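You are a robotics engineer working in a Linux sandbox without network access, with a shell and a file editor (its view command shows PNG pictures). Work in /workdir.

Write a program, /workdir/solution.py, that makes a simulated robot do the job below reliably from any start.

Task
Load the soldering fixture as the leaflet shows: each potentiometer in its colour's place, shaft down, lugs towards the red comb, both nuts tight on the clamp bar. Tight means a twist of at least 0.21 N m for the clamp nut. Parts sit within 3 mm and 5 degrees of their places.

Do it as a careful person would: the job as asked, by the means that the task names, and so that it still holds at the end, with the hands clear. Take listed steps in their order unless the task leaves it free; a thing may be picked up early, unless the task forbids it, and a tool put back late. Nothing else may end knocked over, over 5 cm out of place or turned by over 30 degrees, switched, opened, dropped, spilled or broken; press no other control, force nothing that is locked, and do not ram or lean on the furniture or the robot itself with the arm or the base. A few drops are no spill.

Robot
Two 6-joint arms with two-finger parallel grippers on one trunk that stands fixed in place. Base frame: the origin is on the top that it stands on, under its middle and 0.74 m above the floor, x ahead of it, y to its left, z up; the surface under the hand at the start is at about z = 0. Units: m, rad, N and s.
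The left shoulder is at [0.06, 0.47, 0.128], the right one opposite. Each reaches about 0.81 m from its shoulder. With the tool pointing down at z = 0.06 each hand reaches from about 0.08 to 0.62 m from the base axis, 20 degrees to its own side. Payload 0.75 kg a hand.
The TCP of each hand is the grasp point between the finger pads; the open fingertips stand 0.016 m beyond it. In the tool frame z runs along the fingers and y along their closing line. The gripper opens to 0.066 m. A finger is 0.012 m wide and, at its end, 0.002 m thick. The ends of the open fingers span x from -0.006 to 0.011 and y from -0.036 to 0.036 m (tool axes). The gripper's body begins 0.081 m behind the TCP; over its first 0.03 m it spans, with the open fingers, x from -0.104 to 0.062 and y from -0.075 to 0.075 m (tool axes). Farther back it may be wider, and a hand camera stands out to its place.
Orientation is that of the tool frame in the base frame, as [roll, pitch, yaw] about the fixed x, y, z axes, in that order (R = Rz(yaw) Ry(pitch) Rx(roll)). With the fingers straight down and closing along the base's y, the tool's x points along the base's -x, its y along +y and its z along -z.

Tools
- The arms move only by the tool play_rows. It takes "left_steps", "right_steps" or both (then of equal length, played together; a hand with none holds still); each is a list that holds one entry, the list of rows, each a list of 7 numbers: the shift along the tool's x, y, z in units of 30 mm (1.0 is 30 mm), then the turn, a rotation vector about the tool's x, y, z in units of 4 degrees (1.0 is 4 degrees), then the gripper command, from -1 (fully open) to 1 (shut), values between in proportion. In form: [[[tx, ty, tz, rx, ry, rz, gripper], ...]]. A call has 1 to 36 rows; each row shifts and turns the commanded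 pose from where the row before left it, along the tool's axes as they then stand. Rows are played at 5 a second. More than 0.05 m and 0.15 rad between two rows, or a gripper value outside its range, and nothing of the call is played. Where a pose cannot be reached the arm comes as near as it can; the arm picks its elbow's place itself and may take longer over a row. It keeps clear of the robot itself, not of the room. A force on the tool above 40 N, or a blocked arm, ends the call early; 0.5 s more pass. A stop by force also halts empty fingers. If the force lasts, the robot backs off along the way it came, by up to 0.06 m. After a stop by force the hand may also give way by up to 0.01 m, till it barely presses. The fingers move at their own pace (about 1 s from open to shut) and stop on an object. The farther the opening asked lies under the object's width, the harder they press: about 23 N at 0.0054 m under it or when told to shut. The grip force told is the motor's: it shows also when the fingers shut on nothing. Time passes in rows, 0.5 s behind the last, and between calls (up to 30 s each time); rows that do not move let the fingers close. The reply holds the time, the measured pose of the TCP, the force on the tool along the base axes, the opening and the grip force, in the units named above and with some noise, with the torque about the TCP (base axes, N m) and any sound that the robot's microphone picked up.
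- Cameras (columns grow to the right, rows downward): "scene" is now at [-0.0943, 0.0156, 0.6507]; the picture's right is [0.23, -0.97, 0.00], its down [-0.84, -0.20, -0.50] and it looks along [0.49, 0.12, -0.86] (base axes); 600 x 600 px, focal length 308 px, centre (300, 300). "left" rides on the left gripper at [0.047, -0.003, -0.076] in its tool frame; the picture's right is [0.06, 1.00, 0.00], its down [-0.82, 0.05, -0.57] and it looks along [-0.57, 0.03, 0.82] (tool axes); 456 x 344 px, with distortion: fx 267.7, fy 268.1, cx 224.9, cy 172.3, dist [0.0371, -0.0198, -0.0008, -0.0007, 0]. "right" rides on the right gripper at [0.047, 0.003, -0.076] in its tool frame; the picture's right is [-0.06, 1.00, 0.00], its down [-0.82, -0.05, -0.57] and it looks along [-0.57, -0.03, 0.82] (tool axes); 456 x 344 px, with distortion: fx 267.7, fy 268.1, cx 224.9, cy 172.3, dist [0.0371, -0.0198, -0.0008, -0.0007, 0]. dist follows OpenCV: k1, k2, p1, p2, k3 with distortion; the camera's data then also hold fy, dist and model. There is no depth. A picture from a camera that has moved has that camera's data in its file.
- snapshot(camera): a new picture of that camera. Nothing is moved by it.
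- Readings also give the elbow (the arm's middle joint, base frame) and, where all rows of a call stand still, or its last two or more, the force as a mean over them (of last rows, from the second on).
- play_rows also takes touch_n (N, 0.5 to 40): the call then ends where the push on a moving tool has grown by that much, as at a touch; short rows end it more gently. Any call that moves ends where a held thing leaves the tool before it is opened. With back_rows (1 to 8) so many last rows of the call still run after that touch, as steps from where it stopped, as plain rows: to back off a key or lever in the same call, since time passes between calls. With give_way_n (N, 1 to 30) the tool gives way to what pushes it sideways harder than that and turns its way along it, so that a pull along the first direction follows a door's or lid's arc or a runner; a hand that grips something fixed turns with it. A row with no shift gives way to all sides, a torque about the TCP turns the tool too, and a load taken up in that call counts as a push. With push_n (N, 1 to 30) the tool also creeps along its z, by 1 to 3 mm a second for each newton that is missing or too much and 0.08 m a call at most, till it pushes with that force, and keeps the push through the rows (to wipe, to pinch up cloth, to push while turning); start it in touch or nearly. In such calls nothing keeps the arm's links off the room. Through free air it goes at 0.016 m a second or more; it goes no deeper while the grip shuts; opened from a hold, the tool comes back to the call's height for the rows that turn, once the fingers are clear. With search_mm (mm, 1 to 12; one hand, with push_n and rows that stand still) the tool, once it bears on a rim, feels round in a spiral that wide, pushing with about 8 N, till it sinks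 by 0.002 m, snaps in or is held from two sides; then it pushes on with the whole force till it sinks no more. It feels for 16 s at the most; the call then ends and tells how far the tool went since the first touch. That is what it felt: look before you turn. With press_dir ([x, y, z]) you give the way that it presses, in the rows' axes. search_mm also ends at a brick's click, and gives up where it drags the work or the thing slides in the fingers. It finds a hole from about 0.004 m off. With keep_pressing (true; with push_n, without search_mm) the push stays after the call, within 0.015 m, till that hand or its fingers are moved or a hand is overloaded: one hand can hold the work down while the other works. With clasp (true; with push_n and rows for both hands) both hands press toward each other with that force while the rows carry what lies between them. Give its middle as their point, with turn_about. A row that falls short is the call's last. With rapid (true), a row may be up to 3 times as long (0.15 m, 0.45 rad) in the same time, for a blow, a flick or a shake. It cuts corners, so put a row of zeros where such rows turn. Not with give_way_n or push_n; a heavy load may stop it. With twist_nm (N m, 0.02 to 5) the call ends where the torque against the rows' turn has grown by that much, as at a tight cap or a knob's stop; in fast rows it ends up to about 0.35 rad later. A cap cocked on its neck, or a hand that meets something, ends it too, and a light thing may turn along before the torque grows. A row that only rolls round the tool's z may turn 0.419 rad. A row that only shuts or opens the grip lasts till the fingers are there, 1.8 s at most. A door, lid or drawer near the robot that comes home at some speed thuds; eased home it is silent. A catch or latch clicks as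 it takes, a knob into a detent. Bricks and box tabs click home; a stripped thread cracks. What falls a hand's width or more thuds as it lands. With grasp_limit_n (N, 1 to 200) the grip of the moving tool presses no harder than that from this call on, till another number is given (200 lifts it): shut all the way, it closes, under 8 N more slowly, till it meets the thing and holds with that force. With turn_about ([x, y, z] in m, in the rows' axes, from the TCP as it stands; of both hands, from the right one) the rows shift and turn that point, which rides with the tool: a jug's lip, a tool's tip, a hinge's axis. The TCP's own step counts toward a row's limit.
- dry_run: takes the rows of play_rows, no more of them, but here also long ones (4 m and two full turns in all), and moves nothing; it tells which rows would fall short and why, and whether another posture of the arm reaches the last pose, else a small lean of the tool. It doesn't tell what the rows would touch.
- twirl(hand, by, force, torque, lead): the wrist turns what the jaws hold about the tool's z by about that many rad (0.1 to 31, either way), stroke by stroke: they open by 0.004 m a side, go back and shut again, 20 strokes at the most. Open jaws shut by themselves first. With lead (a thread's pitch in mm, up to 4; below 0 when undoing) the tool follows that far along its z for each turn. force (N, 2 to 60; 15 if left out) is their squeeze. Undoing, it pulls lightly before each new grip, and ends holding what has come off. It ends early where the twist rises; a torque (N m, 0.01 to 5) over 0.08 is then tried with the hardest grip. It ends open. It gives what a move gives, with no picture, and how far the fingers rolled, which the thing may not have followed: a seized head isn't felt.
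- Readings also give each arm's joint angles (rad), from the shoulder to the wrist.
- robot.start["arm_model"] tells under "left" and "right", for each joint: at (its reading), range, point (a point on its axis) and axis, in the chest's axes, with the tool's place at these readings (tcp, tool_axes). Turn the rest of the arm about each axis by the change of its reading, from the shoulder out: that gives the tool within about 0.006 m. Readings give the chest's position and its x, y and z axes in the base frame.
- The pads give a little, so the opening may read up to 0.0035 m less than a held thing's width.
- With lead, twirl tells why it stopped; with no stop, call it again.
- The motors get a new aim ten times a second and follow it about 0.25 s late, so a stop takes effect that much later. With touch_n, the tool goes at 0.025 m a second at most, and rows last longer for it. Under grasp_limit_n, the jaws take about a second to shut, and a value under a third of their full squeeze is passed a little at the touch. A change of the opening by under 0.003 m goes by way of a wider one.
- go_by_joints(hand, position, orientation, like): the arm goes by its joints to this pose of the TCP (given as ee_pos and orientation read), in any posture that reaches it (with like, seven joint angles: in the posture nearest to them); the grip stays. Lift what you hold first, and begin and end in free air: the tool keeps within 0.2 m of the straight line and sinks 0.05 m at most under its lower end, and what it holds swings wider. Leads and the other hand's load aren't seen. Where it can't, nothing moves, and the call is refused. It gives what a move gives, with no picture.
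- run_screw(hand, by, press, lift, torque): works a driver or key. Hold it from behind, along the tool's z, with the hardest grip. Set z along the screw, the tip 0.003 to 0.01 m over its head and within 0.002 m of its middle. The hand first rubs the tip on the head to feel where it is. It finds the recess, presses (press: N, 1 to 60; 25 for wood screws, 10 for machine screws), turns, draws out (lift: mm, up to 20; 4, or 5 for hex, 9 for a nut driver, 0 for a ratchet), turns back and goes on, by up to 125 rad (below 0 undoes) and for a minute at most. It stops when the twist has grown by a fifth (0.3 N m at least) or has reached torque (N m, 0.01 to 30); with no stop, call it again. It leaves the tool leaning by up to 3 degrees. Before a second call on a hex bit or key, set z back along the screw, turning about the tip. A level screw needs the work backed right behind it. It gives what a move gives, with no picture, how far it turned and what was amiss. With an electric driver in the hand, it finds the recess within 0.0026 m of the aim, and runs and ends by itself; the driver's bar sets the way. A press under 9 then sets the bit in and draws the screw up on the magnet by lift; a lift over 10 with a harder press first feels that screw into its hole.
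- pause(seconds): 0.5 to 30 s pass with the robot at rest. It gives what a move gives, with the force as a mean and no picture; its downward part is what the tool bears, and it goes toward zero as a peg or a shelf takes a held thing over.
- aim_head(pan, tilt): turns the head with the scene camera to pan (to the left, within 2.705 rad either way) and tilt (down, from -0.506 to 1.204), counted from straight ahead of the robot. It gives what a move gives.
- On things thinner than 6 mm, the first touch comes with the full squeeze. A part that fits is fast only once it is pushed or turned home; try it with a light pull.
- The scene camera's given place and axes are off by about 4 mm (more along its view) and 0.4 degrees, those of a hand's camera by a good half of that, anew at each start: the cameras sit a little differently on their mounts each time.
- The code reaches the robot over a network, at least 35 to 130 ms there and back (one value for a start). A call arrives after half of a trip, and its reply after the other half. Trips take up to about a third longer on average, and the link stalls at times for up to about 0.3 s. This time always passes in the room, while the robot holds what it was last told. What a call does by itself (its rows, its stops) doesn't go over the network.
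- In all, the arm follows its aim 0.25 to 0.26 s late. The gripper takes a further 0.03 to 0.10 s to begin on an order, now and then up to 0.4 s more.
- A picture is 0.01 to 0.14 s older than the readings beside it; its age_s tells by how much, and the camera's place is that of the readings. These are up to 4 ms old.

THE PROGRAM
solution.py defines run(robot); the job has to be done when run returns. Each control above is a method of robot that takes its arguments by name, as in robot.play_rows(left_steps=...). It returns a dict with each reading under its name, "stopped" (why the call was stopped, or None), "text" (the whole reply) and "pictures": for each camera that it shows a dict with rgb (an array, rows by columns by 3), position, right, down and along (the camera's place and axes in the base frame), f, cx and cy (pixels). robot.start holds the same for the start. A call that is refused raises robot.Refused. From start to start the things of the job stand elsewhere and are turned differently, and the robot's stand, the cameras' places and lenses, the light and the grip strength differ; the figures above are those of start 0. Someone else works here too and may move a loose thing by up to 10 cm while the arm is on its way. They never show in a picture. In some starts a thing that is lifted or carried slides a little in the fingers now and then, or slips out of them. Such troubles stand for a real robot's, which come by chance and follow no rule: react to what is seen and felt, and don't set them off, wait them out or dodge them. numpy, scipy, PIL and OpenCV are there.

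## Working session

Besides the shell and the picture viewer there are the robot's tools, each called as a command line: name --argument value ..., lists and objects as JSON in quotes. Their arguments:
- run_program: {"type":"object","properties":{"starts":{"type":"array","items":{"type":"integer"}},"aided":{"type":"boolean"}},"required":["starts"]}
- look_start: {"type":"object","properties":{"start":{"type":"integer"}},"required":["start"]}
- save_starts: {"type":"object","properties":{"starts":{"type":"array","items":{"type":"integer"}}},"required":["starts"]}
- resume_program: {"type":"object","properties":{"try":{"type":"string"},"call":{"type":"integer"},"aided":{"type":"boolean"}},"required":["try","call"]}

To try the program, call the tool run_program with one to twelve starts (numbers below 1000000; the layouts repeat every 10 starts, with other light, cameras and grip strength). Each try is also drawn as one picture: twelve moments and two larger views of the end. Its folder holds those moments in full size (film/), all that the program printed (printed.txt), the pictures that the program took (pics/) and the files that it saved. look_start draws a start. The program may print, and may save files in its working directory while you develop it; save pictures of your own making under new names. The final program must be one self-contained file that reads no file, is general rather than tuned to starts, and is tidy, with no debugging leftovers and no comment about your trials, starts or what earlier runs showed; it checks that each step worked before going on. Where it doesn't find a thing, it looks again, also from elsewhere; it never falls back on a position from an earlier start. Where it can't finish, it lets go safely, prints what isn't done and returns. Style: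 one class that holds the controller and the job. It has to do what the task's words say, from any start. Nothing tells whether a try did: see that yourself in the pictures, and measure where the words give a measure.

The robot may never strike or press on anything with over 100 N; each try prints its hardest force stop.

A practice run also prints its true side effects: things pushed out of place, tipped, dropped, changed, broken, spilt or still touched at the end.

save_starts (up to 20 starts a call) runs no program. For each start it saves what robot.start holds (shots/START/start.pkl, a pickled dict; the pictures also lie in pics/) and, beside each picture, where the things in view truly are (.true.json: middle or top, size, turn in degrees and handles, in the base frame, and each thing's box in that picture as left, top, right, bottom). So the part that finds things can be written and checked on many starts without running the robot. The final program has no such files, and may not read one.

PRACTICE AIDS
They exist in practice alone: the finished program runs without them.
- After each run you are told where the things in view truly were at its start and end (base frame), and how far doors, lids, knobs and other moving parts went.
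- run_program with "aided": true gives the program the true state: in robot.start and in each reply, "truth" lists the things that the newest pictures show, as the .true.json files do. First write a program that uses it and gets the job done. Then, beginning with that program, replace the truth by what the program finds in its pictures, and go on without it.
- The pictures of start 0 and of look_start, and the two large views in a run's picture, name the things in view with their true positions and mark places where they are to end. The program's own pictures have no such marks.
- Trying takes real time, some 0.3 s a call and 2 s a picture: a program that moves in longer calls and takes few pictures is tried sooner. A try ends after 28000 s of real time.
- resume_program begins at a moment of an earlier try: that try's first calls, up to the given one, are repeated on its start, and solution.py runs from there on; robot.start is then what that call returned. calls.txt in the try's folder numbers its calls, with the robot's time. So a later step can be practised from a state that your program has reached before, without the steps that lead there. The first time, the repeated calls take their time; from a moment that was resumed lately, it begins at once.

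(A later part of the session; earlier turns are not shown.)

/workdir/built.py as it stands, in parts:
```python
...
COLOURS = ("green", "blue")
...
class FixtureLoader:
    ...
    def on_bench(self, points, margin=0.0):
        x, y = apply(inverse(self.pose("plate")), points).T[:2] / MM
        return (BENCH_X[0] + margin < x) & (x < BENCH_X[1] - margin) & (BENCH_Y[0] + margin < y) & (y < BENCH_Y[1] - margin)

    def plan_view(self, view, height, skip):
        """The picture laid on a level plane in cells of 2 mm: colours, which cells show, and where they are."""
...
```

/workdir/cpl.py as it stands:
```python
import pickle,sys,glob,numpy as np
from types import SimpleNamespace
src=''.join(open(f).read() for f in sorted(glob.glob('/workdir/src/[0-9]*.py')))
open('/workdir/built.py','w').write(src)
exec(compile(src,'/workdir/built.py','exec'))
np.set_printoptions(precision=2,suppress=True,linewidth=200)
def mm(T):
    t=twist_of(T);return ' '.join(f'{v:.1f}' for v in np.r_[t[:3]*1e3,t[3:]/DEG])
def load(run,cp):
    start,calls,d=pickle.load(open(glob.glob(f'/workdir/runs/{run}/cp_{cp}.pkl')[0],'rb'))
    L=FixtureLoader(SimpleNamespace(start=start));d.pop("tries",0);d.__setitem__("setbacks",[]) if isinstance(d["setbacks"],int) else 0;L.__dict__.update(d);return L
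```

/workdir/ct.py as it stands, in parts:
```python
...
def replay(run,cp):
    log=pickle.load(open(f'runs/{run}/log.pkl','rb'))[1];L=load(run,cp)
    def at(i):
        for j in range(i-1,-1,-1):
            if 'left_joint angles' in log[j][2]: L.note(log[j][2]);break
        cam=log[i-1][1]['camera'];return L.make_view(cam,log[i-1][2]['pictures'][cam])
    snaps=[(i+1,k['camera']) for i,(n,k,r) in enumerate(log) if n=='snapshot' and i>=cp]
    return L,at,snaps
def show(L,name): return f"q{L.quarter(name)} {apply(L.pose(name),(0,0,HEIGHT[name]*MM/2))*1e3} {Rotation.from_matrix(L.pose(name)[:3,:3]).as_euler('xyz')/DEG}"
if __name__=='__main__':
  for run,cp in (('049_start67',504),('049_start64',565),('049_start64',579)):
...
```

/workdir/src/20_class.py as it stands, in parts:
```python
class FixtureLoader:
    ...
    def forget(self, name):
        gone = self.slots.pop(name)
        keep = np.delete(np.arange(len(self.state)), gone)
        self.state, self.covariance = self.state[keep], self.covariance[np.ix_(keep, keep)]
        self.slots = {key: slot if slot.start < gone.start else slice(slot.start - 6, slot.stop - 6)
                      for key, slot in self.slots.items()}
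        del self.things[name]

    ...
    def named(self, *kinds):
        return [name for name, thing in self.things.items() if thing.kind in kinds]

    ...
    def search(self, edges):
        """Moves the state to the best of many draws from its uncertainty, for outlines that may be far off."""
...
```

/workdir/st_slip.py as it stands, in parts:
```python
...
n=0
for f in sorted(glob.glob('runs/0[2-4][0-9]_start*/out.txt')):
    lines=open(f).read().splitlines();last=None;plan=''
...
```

```bash
cd /workdir && cat > nt0.py <<'EOF'
exec(open('ct.py').read().split("if __name__")[0])
import ast,functools
def cases():
    for run in sorted(glob.glob('runs/048_start*')):
        txt=open(run+'/out.txt').read()
        for part in txt.split('CHECKPOINT scene nut ')[1:]:
            cp=int(part.split()[0]);m=re.search(r'FAULT NUT (\[.*\]) (\d+)',part);moved=ast.literal_eval(m[1])
            yield run[5:],cp,[int(x) for x in re.findall(r'CHECKPOINT close nut (\d+)',part)],moved
def fix(L):
    L.handled={'nut'};return L
if __name__=='__main__':
  for run,cp,close,moved in cases():
    L,at,_=replay(run,cp);fix(L);v=at(cp)
    for n in L.named('nut'): L.forget(n)
    rgb, shown, cells = L.plan_view(v, 0.011, L.named(*COLOURS))
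    light = np.where(shown, rgb.max(axis=2), np.median(rgb[shown]))
    radius = np.hypot(*np.meshgrid(*[np.arange(-26, 27, 2)] * 2))
    inner, ring = radius < 12.5, np.abs(radius - 22) < 3.5
    score = cv2.filter2D(np.log(light + 8), -1, ring / ring.sum() - inner / inner.sum(), borderType=cv2.BORDER_REPLICATE)
    score = np.pad(score[13:-13, 13:-13], 13);out=[]
    while score.max()>0.25:
        s=score.max();row, column = np.unravel_index(score.argmax(), score.shape);cv2.circle(score, (int(column), int(row)), 12, 0, -1)
        patch = light[row - 13:row + 14, column - 13:column + 14]
        out.append('%.2f@%d,%d r%.2f/%.2f%s'%(s,*cells[row,column,:2]*1e3,np.percentile(patch[inner], 88)/np.percentile(patch[ring], 30),np.percentile(patch[inner], 40)/np.percentile(patch[ring], 30),'' if L.on_bench(cells[row,column]) else 'off'))
    print(run[9:],cp,len(close),[(np.round(np.array(c)*1e3).astype(int).tolist(),t) for c,y,t in moved],' | '.join(out))
EOF
python nt0.py
```

```text
0 207 0 [] 0.96@370,122 r0.39/0.36 | 0.71@352,-337 r0.88/0.50off | 0.69@122,80 r0.53/0.50 | 0.65@600,-333 r0.64/0.42off | 0.64@258,-337 r0.99/0.61off | 0.64@568,-333 r0.70/0.60off | 0.54@300,-335 r0.96/0.64off | 0.50@544,-329 r1.19/0.64off | 0.47@602,482 r0.75/0.63off | 0.43@602,-209 r0.91/0.70off | 0.40@376,-335 r0.98/0.69off | 0.34@602,-103 r0.90/0.67off | 0.34@222,-323 r0.89/0.80off | 0.34@522,-319 r0.90/0.68off | 0.32@108,374 r0.98/0.85 | 0.31@418,-333 r0.76/0.73off | 0.31@382,178 r0.87/0.70 | 0.30@130,346 r0.90/0.70 | 0.30@434,336 r0.85/0.72 | 0.29@384,318 r0.90/0.73 | 0.29@338,278 r1.01/0.70 | 0.27@146,228 r0.93/0.70 | 0.26@-5,604 r0.81/0.70off | 0.26@598,394 r1.03/0.89off | 0.25@178,-335 r1.16/0.91off | 0.25@566,-209 r0.99/0.94 | 0.25@508,578 r1.01/0.79
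0 227 2 [([237, 4, 41], 0)] 0.97@370,122 r0.40/0.36 | 0.71@352,-337 r0.88/0.50off | 0.66@602,-333 r0.63/0.42off | 0.64@258,-337 r0.98/0.59off | 0.64@568,-333 r0.69/0.61off | 0.56@300,-335 r0.92/0.63off | 0.49@544,-329 r1.20/0.66off | 0.48@602,482 r0.75/0.62off | 0.42@602,-209 r0.91/0.72off | 0.39@376,-335 r1.01/0.71off | 0.35@602,-103 r0.91/0.67off | 0.34@522,-319 r0.90/0.68off | 0.34@222,-323 r0.89/0.81off | 0.32@108,374 r0.99/0.86 | 0.32@382,178 r0.88/0.69 | 0.31@418,-333 r0.76/0.72off | 0.31@434,336 r0.84/0.70 | 0.30@384,318 r0.90/0.72 | 0.30@132,346 r0.90/0.69 | 0.29@338,278 r1.02/0.70 | 0.26@146,228 r0.93/0.71 | 0.26@598,394 r1.02/0.89off | 0.26@178,-335 r1.16/0.91off | 0.26@-5,604 r0.81/0.70off | 0.25@508,578 r1.00/0.79
1 271 0 [] 0.98@374,24 r0.39/0.36 | 0.93@362,136 r0.43/0.38 | 0.72@356,-281 r0.88/0.57off | 0.68@264,-281 r0.87/0.55off | 0.65@574,-275 r0.81/0.68off | 0.65@606,-275 r0.51/0.42off | 0.60@306,-281 r0.98/0.61off | 0.53@380,-279 r0.90/0.64off | 0.49@550,-271 r1.12/0.66off | 0.40@290,540 r0.83/0.73 | 0.36@608,-149 r0.91/0.78off | 0.36@416,246 r0.93/0.65 | 0.34@606,544 r0.97/0.77off | 0.31@606,480 r0.95/0.85off | 0.31@348,344 r0.93/0.67 | 0.31@426,-277 r0.77/0.70off | 0.30@192,318 r0.82/0.70 | 0.30@352,592 r0.93/0.70 | 0.29@146,384 r0.88/0.73 | 0.28@222,-271 r1.00/0.88off | 0.28@530,594 r1.07/0.85 | 0.27@194,242 r0.93/0.76 | 0.27@528,-261 r0.94/0.70 | 0.26@186,-279 r1.01/0.90off | 0.26@-3,382 r1.09/0.86 | 0.25@608,-41 r0.90/0.77off | 0.25@538,-199 r1.11/0.87
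1 289 2 [([407, 35, 14], 90)] 1.39@408,42 r0.29/0.18 | 0.95@362,136 r0.42/0.38 | 0.73@356,-281 r0.88/0.57off | 0.68@264,-281 r0.87/0.55off | 0.65@606,-275 r0.51/0.43off | 0.64@574,-275 r0.87/0.71off | 0.60@306,-281 r0.98/0.60off | 0.52@380,-279 r0.91/0.63off | 0.49@550,-271 r1.13/0.66off | 0.39@290,540 r0.83/0.72 | 0.36@416,246 r0.92/0.64 | 0.36@606,-149 r0.93/0.80off | 0.34@606,544 r0.98/0.76off | 0.31@192,318 r0.81/0.70 | 0.31@348,344 r0.94/0.67 | 0.30@424,-277 r0.77/0.71off | 0.30@352,592 r0.94/0.71 | 0.29@606,480 r0.96/0.87off | 0.29@146,384 r0.87/0.74 | 0.28@222,-271 r1.01/0.88off | 0.28@194,242 r0.93/0.76 | 0.28@530,594 r1.07/0.86 | 0.27@528,-261 r0.93/0.70 | 0.27@-3,382 r1.08/0.85 | 0.26@188,-277 r0.92/0.83off | 0.26@538,-199 r1.11/0.86
11 270 0 [] 1.05@384,2 r0.38/0.32 | 1.04@448,122 r0.37/0.32 | 0.74@348,-289 r1.00/0.55off | 0.69@256,-289 r0.95/0.60off | 0.63@598,-285 r0.55/0.42off | 0.60@298,-287 r0.97/0.65off | 0.57@568,-283 r0.85/0.76off | 0.48@372,-287 r0.90/0.66off | 0.48@600,-159 r0.91/0.71off | 0.45@544,-279 r1.12/0.78off | 0.43@284,532 r0.79/0.70 | 0.42@600,532 r0.84/0.73off | 0.35@416,-285 r0.78/0.63off | 0.35@520,-275 r0.86/0.69off | 0.33@182,308 r0.87/0.72 | 0.29@186,236 r1.00/0.73 | 0.28@442,262 r0.93/0.77 | 0.28@214,-279 r0.99/0.86off | 0.27@346,580 r0.98/0.73 | 0.27@444,360 r1.16/0.74 | 0.27@598,466 r1.01/0.92off | 0.26@140,374 r0.88/0.76 | 0.26@524,586 r1.07/0.84 | 0.26@600,-49 r0.88/0.78off | 0.25@182,-289 r1.03/0.94off | 0.25@4,626 r1.03/0.93
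11 289 0 [] 1.06@448,122 r0.37/0.31 | 1.04@384,2 r0.38/0.32 | 0.75@348,-289 r0.96/0.53off | 0.68@256,-289 r0.94/0.63off | 0.64@598,-285 r0.55/0.43off | 0.60@298,-287 r0.95/0.64off | 0.57@566,-283 r0.86/0.75off | 0.47@600,-159 r0.92/0.73off | 0.46@542,-279 r1.12/0.77off | 0.45@372,-287 r0.95/0.72off | 0.43@284,532 r0.80/0.69 | 0.42@600,532 r0.87/0.73off | 0.33@182,308 r0.87/0.71 | 0.33@416,-285 r0.79/0.67off | 0.31@518,-273 r0.91/0.68off | 0.29@186,236 r1.00/0.71 | 0.29@598,466 r1.00/0.91off | 0.28@212,-279 r0.99/0.85off | 0.28@444,360 r1.15/0.73 | 0.27@344,580 r1.00/0.74 | 0.27@444,264 r0.92/0.78 | 0.27@140,376 r0.87/0.76 | 0.26@4,626 r1.05/0.91 | 0.26@524,586 r1.06/0.84 | 0.26@182,-289 r1.02/0.93off | 0.25@600,-49 r0.88/0.81off
2 215 2 [([377, -65, 8], 0)] 1.01@374,-61 r0.39/0.33 | 0.92@324,-63 r0.44/0.37 | 0.77@358,-337 r0.84/0.48off | 0.69@266,-337 r0.86/0.60off | 0.67@608,-331 r0.57/0.43off | 0.61@572,-331 r0.85/0.71off | 0.57@306,-337 r0.98/0.60off | 0.50@548,-325 r1.03/0.60off | 0.45@606,488 r0.93/0.66off | 0.45@608,-207 r0.90/0.73off | 0.43@382,-333 r0.99/0.68off | 0.42@334,336 r0.84/0.73 | 0.33@608,-99 r0.83/0.68off | 0.30@426,-331 r0.77/0.70off | 0.30@196,552 r0.96/0.67 | 0.30@230,-323 r0.97/0.83off | 0.29@530,546 r1.18/0.82 | 0.26@538,-255 r1.16/0.85 | 0.26@84,340 r0.92/0.77
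2 259 2 [([49, 34, 8], 180)] 1.03@376,-63 r0.38/0.33 | 0.80@358,-337 r0.82/0.47off | 0.68@266,-337 r0.85/0.61off | 0.68@608,-331 r0.56/0.43off | 0.59@570,-331 r0.93/0.77off | 0.58@306,-337 r0.98/0.61off | 0.49@546,-325 r1.02/0.63off | 0.47@606,488 r0.92/0.64off | 0.45@608,-207 r0.92/0.72off | 0.42@334,336 r0.85/0.72 | 0.40@382,-333 r0.99/0.71off | 0.32@232,-323 r0.96/0.83off | 0.31@530,546 r1.16/0.81 | 0.31@608,-99 r0.85/0.71off | 0.30@196,552 r0.97/0.71 | 0.30@426,-331 r0.79/0.71off | 0.28@6,604 r0.79/0.67off | 0.26@538,-255 r1.16/0.85 | 0.26@82,340 r0.92/0.77
4 217 2 [([109, 304, 8], 180)] 1.02@418,104 r0.41/0.36 | 1.02@104,308 r0.39/0.35 | 0.77@406,-329 r0.88/0.52off | 0.72@-73,92 r0.93/0.33off | 0.71@312,-329 r0.98/0.60off | 0.69@-73,-161 r0.84/0.35off | 0.67@-73,270 r1.05/0.31off | 0.65@656,-323 r0.59/0.42off | 0.63@354,-329 r0.92/0.55off | 0.62@-73,208 r1.03/0.30off | 0.62@620,-323 r0.85/0.69off | 0.60@-73,132 r0.98/0.32off | 0.60@-73,164 r1.00/0.32off | 0.60@-73,234 r1.02/0.31off | 0.57@-73,-191 r0.93/0.40off | 0.53@596,-317 r1.19/0.59off | 0.53@-73,-217 r0.85/0.43off | 0.52@-73,-329 r0.65/0.46off | 0.49@-73,-247 r0.88/0.48off | 0.49@656,494 r0.87/0.62off | 0.48@656,-199 r0.87/0.68off | 0.47@-73,-273 r0.85/0.51off | 0.43@-73,-303 r0.86/0.53off | 0.40@2,614 r0.67/0.61off | 0.40@656,-93 r0.90/0.64off | 0.40@430,-327 r1.10/0.70off | 0.39@470,136 r0.83/0.65 | 0.39@434,240 r0.93/0.61 | 0.37@-71,398 r0.91/0.66off | 0.34@-73,314 r1.04/0.58off | 0.32@446,294 r0.94/0.67 | 0.32@560,588 r1.00/0.76 | 0.32@184,310 r0.88/0.70 | 0.30@234,-329 r1.07/0.86off | 0.30@322,340 r0.94/0.73 | 0.30@-73,340 r1.04/0.62off | 0.29@-5,382 r1.08/0.81 | 0.29@474,-325 r0.73/0.70off | 0.29@-73,366 r1.03/0.64off | 0.27@432,504 r0.91/0.74 | 0.27@574,-307 r0.98/0.72 | 0.27@262,-331 r1.07/0.95off | 0.25@244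,114 r1.01/0.72
4 255 2 [([235, 73, 8], 0)] 1.02@418,104 r0.41/0.35 | 0.75@406,-329 r0.93/0.54off | 0.73@314,-329 r0.97/0.55off | 0.72@-73,90 r0.96/0.33off | 0.72@230,80 r0.54/0.49 | 0.70@-73,-165 r0.83/0.34off | 0.67@-73,270 r1.05/0.31off | 0.64@656,-323 r0.59/0.42off | 0.62@-73,198 r1.02/0.31off | 0.62@354,-329 r0.94/0.58off | 0.61@622,-323 r0.82/0.71off | 0.60@-73,224 r1.02/0.32off | 0.60@-73,154 r1.02/0.32off | 0.59@-73,120 r0.99/0.34off | 0.55@-73,-201 r0.88/0.40off | 0.53@598,-317 r1.18/0.61off | 0.52@-73,-227 r0.89/0.45off | 0.51@-73,-327 r0.67/0.46off | 0.49@656,494 r0.86/0.62off | 0.49@-73,-257 r0.81/0.48off | 0.48@656,-199 r0.90/0.70off | 0.45@-73,-289 r0.92/0.53off | 0.42@656,-93 r0.89/0.60off | 0.40@430,-327 r1.07/0.70off | 0.39@470,138 r0.83/0.65 | 0.39@434,240 r0.95/0.62 | 0.38@-71,398 r0.91/0.67off | 0.35@-73,308 r1.01/0.56off | 0.35@0,614 r0.68/0.62off | 0.32@562,588 r0.99/0.74 | 0.32@446,294 r0.96/0.66 | 0.30@234,-329 r1.05/0.86off | 0.30@-5,384 r1.16/0.82 | 0.30@-73,354 r1.02/0.61off | 0.30@184,310 r0.89/0.72 | 0.29@574,-311 r0.91/0.70off | 0.29@474,-325 r0.74/0.69off | 0.29@320,338 r0.95/0.75 | 0.28@432,504 r0.91/0.72 | 0.27@262,-331 r1.04/0.94off
5 252 2 [([213, 266, 8], 180)] 0.98@206,260 r0.39/0.34 | 0.97@466,60 r0.40/0.35 | 0.75@-73,96 r0.91/0.31off | 0.74@-75,262 r0.82/0.36off | 0.73@-73,-163 r0.86/0.32off | 0.69@314,-341 r0.91/0.57off | 0.67@656,-335 r0.57/0.40off | 0.65@406,-339 r0.99/0.58off | 0.65@-75,218 r0.61/0.32off | 0.64@626,-335 r0.78/0.63off | 0.62@-73,148 r0.99/0.30off | 0.59@-73,186 r1.01/0.32off | 0.58@-73,-189 r0.93/0.36off | 0.57@354,-339 r0.92/0.60off | 0.57@-73,122 r0.96/0.33off | 0.56@-71,-339 r0.98/0.41off | 0.56@-73,-223 r0.91/0.39off | 0.54@-73,-265 r0.77/0.37off | 0.50@602,-331 r1.19/0.66off | 0.49@654,482 r0.80/0.61off | 0.47@-71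,-297 r1.03/0.40off | 0.42@430,-337 r1.05/0.73off | 0.39@6,598 r0.93/0.80off | 0.39@442,172 r0.78/0.64 | 0.38@170,230 r0.92/0.62 | 0.38@656,-209 r0.89/0.79off | 0.37@168,300 r0.86/0.64 | 0.37@-73,382 r0.81/0.66off | 0.37@398,112 r0.90/0.66 | 0.37@580,-321 r0.81/0.61off | 0.35@470,364 r0.92/0.66 | 0.35@-75,300 r0.87/0.67off | 0.34@396,34 r1.04/0.65 | 0.33@342,522 r0.94/0.68 | 0.32@234,-339 r1.00/0.84off | 0.32@-73,352 r0.94/0.72off | 0.31@-75,328 r0.93/0.71off | 0.31@272,-333 r0.98/0.82off | 0.31@474,-335 r0.72/0.69off | 0.29@-1,366 r0.96/0.81 | 0.28@652,414 r0.99/0.91off | 0.27@556,574 r1.00/0.83
5 278 2 [([190, 266, 14], 90)] 1.03@190,264 r0.50/0.29 | 0.98@466,60 r0.38/0.34 | 0.73@-73,96 r0.92/0.32off | 0.73@-75,260 r0.85/0.37off | 0.72@314,-341 r0.88/0.56off | 0.72@-73,-163 r0.87/0.32off | 0.66@656,-335 r0.57/0.42off | 0.66@624,-335 r0.77/0.61off | 0.66@-75,218 r0.61/0.31off | 0.64@406,-339 r0.99/0.59off | 0.61@-73,156 r0.99/0.30off | 0.59@-73,130 r0.97/0.32off | 0.58@354,-339 r0.91/0.58off | 0.58@-73,182 r0.98/0.32off | 0.58@-73,-189 r0.93/0.36off | 0.56@-71,-339 r0.98/0.41off | 0.56@-73,-221 r0.92/0.39off | 0.55@-73,-263 r0.77/0.37off | 0.48@654,482 r0.86/0.64off | 0.48@600,-329 r1.18/0.66off | 0.48@-71,-297 r1.02/0.40off | 0.43@430,-337 r1.07/0.73off | 0.39@8,600 r0.67/0.57off | 0.38@656,-209 r0.88/0.78off | 0.38@442,172 r0.79/0.63 | 0.38@-73,382 r0.80/0.65off | 0.37@170,230 r0.92/0.63 | 0.37@398,112 r0.90/0.65 | 0.36@168,300 r0.87/0.66 | 0.35@-75,300 r0.88/0.66off | 0.34@-1,368 r0.96/0.82 | 0.34@340,524 r0.94/0.66 | 0.33@396,34 r1.05/0.65 | 0.32@470,364 r0.91/0.67 | 0.32@234,-339 r0.99/0.84off | 0.31@-73,340 r0.94/0.70off | 0.31@576,-323 r0.90/0.67off | 0.30@474,-335 r0.73/0.69off | 0.29@272,-333 r1.01/0.87off | 0.27@556,574 r0.99/0.81 | 0.26@652,414 r1.01/0.93off
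6 193 2 [([201, 163, 8], 0)] 0.98@430,96 r0.40/0.37 | 0.81@-71,66 r0.92/0.28off | 0.80@198,164 r0.48/0.45 | 0.78@-71,272 r0.95/0.26off | 0.76@-71,-181 r1.00/0.29off | 0.72@406,-335 r0.90/0.53off | 0.70@-71,246 r0.92/0.26off | 0.69@314,-335 r0.96/0.59off | 0.68@-71,220 r0.94/0.27off | 0.68@-71,158 r0.94/0.27off | 0.67@-71,184 r0.97/0.28off | 0.66@656,-331 r0.59/0.41off | 0.66@-71,116 r0.97/0.29off | 0.63@-69,92 r1.00/0.29off | 0.63@626,-331 r0.78/0.63off | 0.61@-71,-333 r1.00/0.39off | 0.59@-71,-207 r1.02/0.31off | 0.58@-71,-233 r1.02/0.33off | 0.58@354,-335 r0.94/0.58off | 0.55@-71,-259 r1.00/0.34off | 0.53@-71,-285 r1.02/0.36off | 0.50@602,-327 r1.15/0.70off | 0.49@-73,-309 r1.06/0.38off | 0.47@-69,392 r0.83/0.55off | 0.46@440,24 r0.81/0.61 | 0.44@-71,318 r0.94/0.52off | 0.42@658,-207 r0.90/0.72off | 0.42@430,-333 r1.02/0.70off | 0.38@450,318 r0.80/0.68 | 0.38@-71,348 r0.92/0.56off | 0.38@658,490 r1.05/0.75off | 0.37@580,-317 r0.84/0.68off | 0.36@6,608 r0.68/0.60off | 0.36@510,422 r0.94/0.64 | 0.35@164,336 r0.86/0.67 | 0.35@444,204 r0.88/0.67 | 0.33@656,418 r0.92/0.85off | 0.32@658,-101 r0.84/0.69off | 0.31@390,330 r0.83/0.73 | 0.31@-1,378 r1.14/0.83 | 0.29@564,578 r0.89/0.75 | 0.28@274,-327 r0.99/0.87off | 0.27@-67,608 r0.69/0.67off | 0.26@238,-335 r1.08/0.93off | 0.26@618,-207 r0.97/0.85 | 0.25@-27,608 r1.01/0.93off | 0.25@238,496 r0.92/0.79 | 0.25@584,540 r1.18/0.85
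6 208 2 [([471, 149, 8], 0)] 0.93@468,152 r0.41/0.36 | 0.82@-71,66 r0.91/0.28off | 0.80@198,164 r0.48/0.46 | 0.78@-71,272 r0.94/0.26off | 0.75@-71,-181 r1.00/0.29off | 0.72@406,-335 r0.92/0.53off | 0.70@-71,246 r0.92/0.27off | 0.70@314,-335 r0.96/0.58off | 0.69@-71,220 r0.96/0.27off | 0.68@-71,170 r0.94/0.27off | 0.66@-71,140 r0.99/0.28off | 0.66@-71,104 r0.95/0.29off | 0.66@656,-331 r0.59/0.40off | 0.65@-69,196 r0.95/0.27off | 0.63@626,-331 r0.79/0.63off | 0.61@-71,-333 r1.00/0.39off | 0.58@-71,-207 r1.02/0.31off | 0.57@354,-335 r0.94/0.59off | 0.57@-71,-233 r1.01/0.33off | 0.55@-71,-259 r1.01/0.34off | 0.52@-71,-285 r1.02/0.36off | 0.50@602,-327 r1.14/0.69off | 0.49@-73,-309 r1.06/0.38off | 0.48@-69,394 r0.80/0.55off | 0.46@440,24 r0.81/0.60 | 0.44@-71,318 r0.93/0.52off | 0.42@658,-207 r0.90/0.73off | 0.42@430,-333 r1.04/0.71off | 0.39@450,318 r0.80/0.68 | 0.39@658,490 r1.05/0.75off | 0.38@-71,344 r0.93/0.56off | 0.38@580,-317 r0.84/0.67off | 0.38@-71,370 r0.95/0.59off | 0.36@510,422 r0.94/0.63 | 0.36@6,608 r0.68/0.61off | 0.35@164,336 r0.86/0.67 | 0.35@444,204 r0.88/0.67 | 0.34@656,418 r0.91/0.85off | 0.32@658,-101 r0.85/0.69off | 0.31@-1,378 r1.14/0.84 | 0.31@390,330 r0.84/0.73 | 0.28@564,578 r0.89/0.75 | 0.28@274,-327 r1.00/0.86off | 0.27@618,-207 r0.97/0.84 | 0.27@-67,608 r0.70/0.68off | 0.26@236,-333 r1.06/0.92off | 0.26@-37,608 r0.98/0.92off | 0.25@238,496 r0.92/0.78
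7 213 2 [([229, 223, 8], 0)] 0.94@372,-221 r0.42/0.38 | 0.78@236,224 r0.47/0.43 | 0.68@-61,298 r0.98/0.31off | 0.67@324,-287 r0.88/0.60off | 0.67@416,-287 r0.88/0.59off | 0.62@-63,52 r1.00/0.31off | 0.61@-63,-197 r0.84/0.39off | 0.61@364,-287 r0.94/0.59off | 0.61@664,-283 r0.56/0.45off | 0.59@-61,260 r0.99/0.32off | 0.58@-61,232 r0.98/0.32off | 0.57@-61,198 r1.01/0.32off | 0.57@-61,150 r1.00/0.32off | 0.57@634,-281 r0.89/0.72off | 0.56@-61,124 r0.99/0.32off | 0.56@-61,92 r1.01/0.33off | 0.56@-63,174 r1.04/0.32off | 0.55@-63,-281 r0.88/0.43off | 0.48@-63,-223 r0.92/0.45off | 0.47@610,-277 r1.12/0.70off | 0.47@-63,-249 r0.93/0.46off | 0.46@440,-285 r0.93/0.62off | 0.37@668,538 r0.99/0.72off | 0.33@666,-155 r0.93/0.81off | 0.33@-59,392 r0.87/0.73off | 0.33@482,190 r0.88/0.69 | 0.31@484,-283 r0.76/0.69off | 0.30@586,-271 r0.89/0.69off | 0.30@282,-279 r0.93/0.79off | 0.29@570,624 r0.90/0.80 | 0.29@-61,348 r0.98/0.64off | 0.28@666,-49 r0.87/0.75off | 0.28@446,322 r0.92/0.69 | 0.28@472,456 r0.97/0.75 | 0.27@8,374 r0.95/0.84 | 0.27@230,564 r0.94/0.72 | 0.27@-59,322 r0.97/0.59off | 0.26@244,-285 r1.01/0.90off | 0.26@200,476 r0.98/0.80
7 239 0 [] 0.93@372,-221 r0.43/0.39 | 0.77@238,222 r0.48/0.45 | 0.68@416,-287 r0.88/0.59off | 0.67@324,-287 r0.89/0.60off | 0.67@-61,298 r0.97/0.31off | 0.62@-63,-197 r0.82/0.39off | 0.61@-63,52 r1.00/0.32off | 0.61@364,-287 r0.95/0.59off | 0.61@664,-283 r0.56/0.45off | 0.58@-61,272 r0.99/0.32off | 0.58@-61,200 r1.00/0.31off | 0.58@-61,162 r0.99/0.31off | 0.58@-61,236 r1.00/0.32off | 0.58@-61,118 r0.99/0.32off | 0.57@632,-281 r0.92/0.71off | 0.55@-61,76 r1.05/0.35off | 0.54@-63,-281 r0.86/0.43off | 0.48@-63,-223 r0.92/0.45off | 0.47@-63,-249 r0.92/0.47off | 0.46@440,-285 r0.94/0.63off | 0.46@608,-277 r1.11/0.72off | 0.37@668,538 r1.01/0.74off | 0.34@666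,-155 r0.94/0.80off | 0.34@-59,392 r0.86/0.72off | 0.32@482,190 r0.88/0.70 | 0.30@484,-283 r0.76/0.69off | 0.30@280,-279 r0.93/0.80off | 0.29@-61,348 r0.97/0.64off | 0.28@472,456 r0.96/0.74 | 0.28@666,-49 r0.88/0.75off | 0.28@446,320 r0.92/0.69 | 0.27@586,-267 r0.96/0.72 | 0.27@-59,322 r0.99/0.60off | 0.26@8,374 r1.05/0.84 | 0.26@230,564 r0.93/0.73 | 0.26@244,-285 r1.02/0.89off | 0.26@572,626 r0.93/0.79
8 276 2 [([-10, 200, 8], 180)] 0.79@-13,196 r0.46/0.44 | 0.69@154,-1 r0.53/0.49 | 0.68@602,-339 r0.58/0.41off | 0.64@568,-339 r0.80/0.64off | 0.62@260,-341 r0.93/0.63off | 0.62@354,-341 r0.92/0.58off | 0.56@302,-339 r0.93/0.67off | 0.51@544,-333 r1.08/0.61off | 0.44@604,-213 r0.85/0.74off | 0.44@604,-109 r0.84/0.61off | 0.41@426,182 r0.81/0.61 | 0.39@378,-339 r0.89/0.74off | 0.35@604,480 r0.96/0.78off | 0.32@366,314 r0.93/0.76 | 0.31@4,600 r0.72/0.66off | 0.31@430,430 r0.86/0.73 | 0.30@420,-337 r0.80/0.72off | 0.28@222,-331 r0.98/0.87off | 0.27@412,36 r0.93/0.74 | 0.25@508,570 r0.93/0.82
8 301 2 [([34, 188, 8], 0)] 0.70@30,184 r0.50/0.47 | 0.68@154,-1 r0.53/0.49 | 0.66@602,-339 r0.58/0.42off | 0.65@570,-339 r0.77/0.63off | 0.63@354,-341 r0.93/0.59off | 0.62@260,-341 r0.94/0.62off | 0.56@302,-339 r0.95/0.69off | 0.53@546,-333 r1.09/0.61off | 0.43@604,-213 r0.87/0.74off | 0.43@604,-109 r0.84/0.62off | 0.41@426,182 r0.81/0.62 | 0.37@378,-339 r0.91/0.75off | 0.34@604,480 r0.95/0.79off | 0.32@366,314 r0.93/0.76 | 0.31@4,602 r0.72/0.67off | 0.30@420,-337 r0.83/0.73off | 0.29@430,430 r0.86/0.74 | 0.28@218,-333 r1.00/0.87off | 0.28@522,-329 r0.91/0.68off | 0.27@412,36 r0.94/0.74 | 0.25@530,536 r1.12/0.88 | 0.25@508,572 r1.00/0.81
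9 212 2 [([356, 308, 8], 0)] 1.01@346,298 r0.46/0.38 | 0.99@464,96 r0.40/0.35 | 0.75@654,-339 r0.51/0.38off | 0.71@312,-345 r0.95/0.50off | 0.68@624,-341 r0.83/0.66off | 0.67@404,-345 r0.93/0.56off | 0.57@354,-345 r0.92/0.61off | 0.57@600,-335 r1.29/0.60off | 0.56@-77,258 r0.73/0.48off | 0.55@394,184 r0.81/0.53 | 0.53@-75,102 r0.96/0.44off | 0.49@656,-217 r0.93/0.73off | 0.47@-73,-159 r1.00/0.48off | 0.47@-75,234 r0.85/0.43off | 0.45@-75,186 r1.03/0.44off | 0.44@-75,136 r1.00/0.43off | 0.42@-77,162 r1.02/0.43off | 0.42@-77,210 r1.05/0.43off | 0.42@458,254 r0.83/0.64 | 0.42@652,478 r0.94/0.65off | 0.42@578,-325 r0.91/0.59 | 0.40@302,470 r0.88/0.68 | 0.38@-73,-185 r1.00/0.50off | 0.37@428,-343 r1.04/0.78off | 0.35@-73,-213 r1.00/0.52off | 0.35@414,252 r0.89/0.69 | 0.33@-73,-239 r1.00/0.54off | 0.33@656,-105 r0.86/0.69off | 0.32@-73,-345 r1.00/0.62off | 0.32@406,496 r0.91/0.70 | 0.32@-73,-265 r1.00/0.56off | 0.30@554,368 r0.87/0.80 | 0.30@278,-333 r0.92/0.82off | 0.29@-73,-291 r1.00/0.58off | 0.28@556,570 r1.07/0.77 | 0.28@238,516 r0.87/0.71 | 0.28@-73,-317 r1.00/0.60off | 0.27@2,590 r0.90/0.74off | 0.27@452,-329 r0.95/0.80off | 0.27@650,404 r1.06/0.89off | 0.27@474,-341 r0.72/0.70off | 0.27@-5,362 r1.11/0.83 | 0.26@616,-217 r0.99/0.93
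9 227 0 [] 1.01@346,298 r0.46/0.38 | 1.00@464,96 r0.40/0.34 | 0.75@654,-339 r0.51/0.38off | 0.71@312,-345 r0.94/0.51off | 0.68@624,-339 r0.86/0.69off | 0.66@404,-345 r0.95/0.55off | 0.57@354,-345 r0.93/0.61off | 0.57@-77,258 r0.73/0.47off | 0.57@600,-335 r1.27/0.59off | 0.55@394,184 r0.81/0.53 | 0.53@-75,100 r0.95/0.45off | 0.49@656,-217 r0.94/0.73off | 0.47@-73,-159 r1.00/0.48off | 0.47@-75,234 r0.85/0.43off | 0.45@-75,178 r1.02/0.44off | 0.44@-75,136 r1.00/0.44off | 0.44@-75,206 r1.03/0.43off | 0.42@578,-325 r0.89/0.60 | 0.42@458,254 r0.82/0.63 | 0.42@652,478 r0.93/0.65off | 0.40@302,470 r0.87/0.67 | 0.38@-73,-185 r1.00/0.50off | 0.37@428,-343 r1.06/0.79off | 0.36@-73,-211 r1.00/0.52off | 0.34@416,250 r0.89/0.70 | 0.34@656,-105 r0.86/0.68off | 0.33@-73,-237 r1.00/0.54off | 0.33@406,496 r0.91/0.69 | 0.32@-73,-343 r1.00/0.62off | 0.32@-73,-263 r1.00/0.56off | 0.30@278,-333 r0.93/0.82off | 0.30@-73,-289 r1.00/0.58off | 0.30@554,370 r0.88/0.80 | 0.29@556,570 r1.06/0.77 | 0.28@-73,-315 r1.00/0.60off | 0.28@238,516 r0.86/0.71 | 0.27@474,-341 r0.71/0.69off | 0.27@650,404 r1.05/0.90off | 0.27@450,-329 r0.95/0.80off | 0.27@-5,362 r1.11/0.82 | 0.26@616,-217 r0.99/0.93 | 0.26@4,592 r0.84/0.70off
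```

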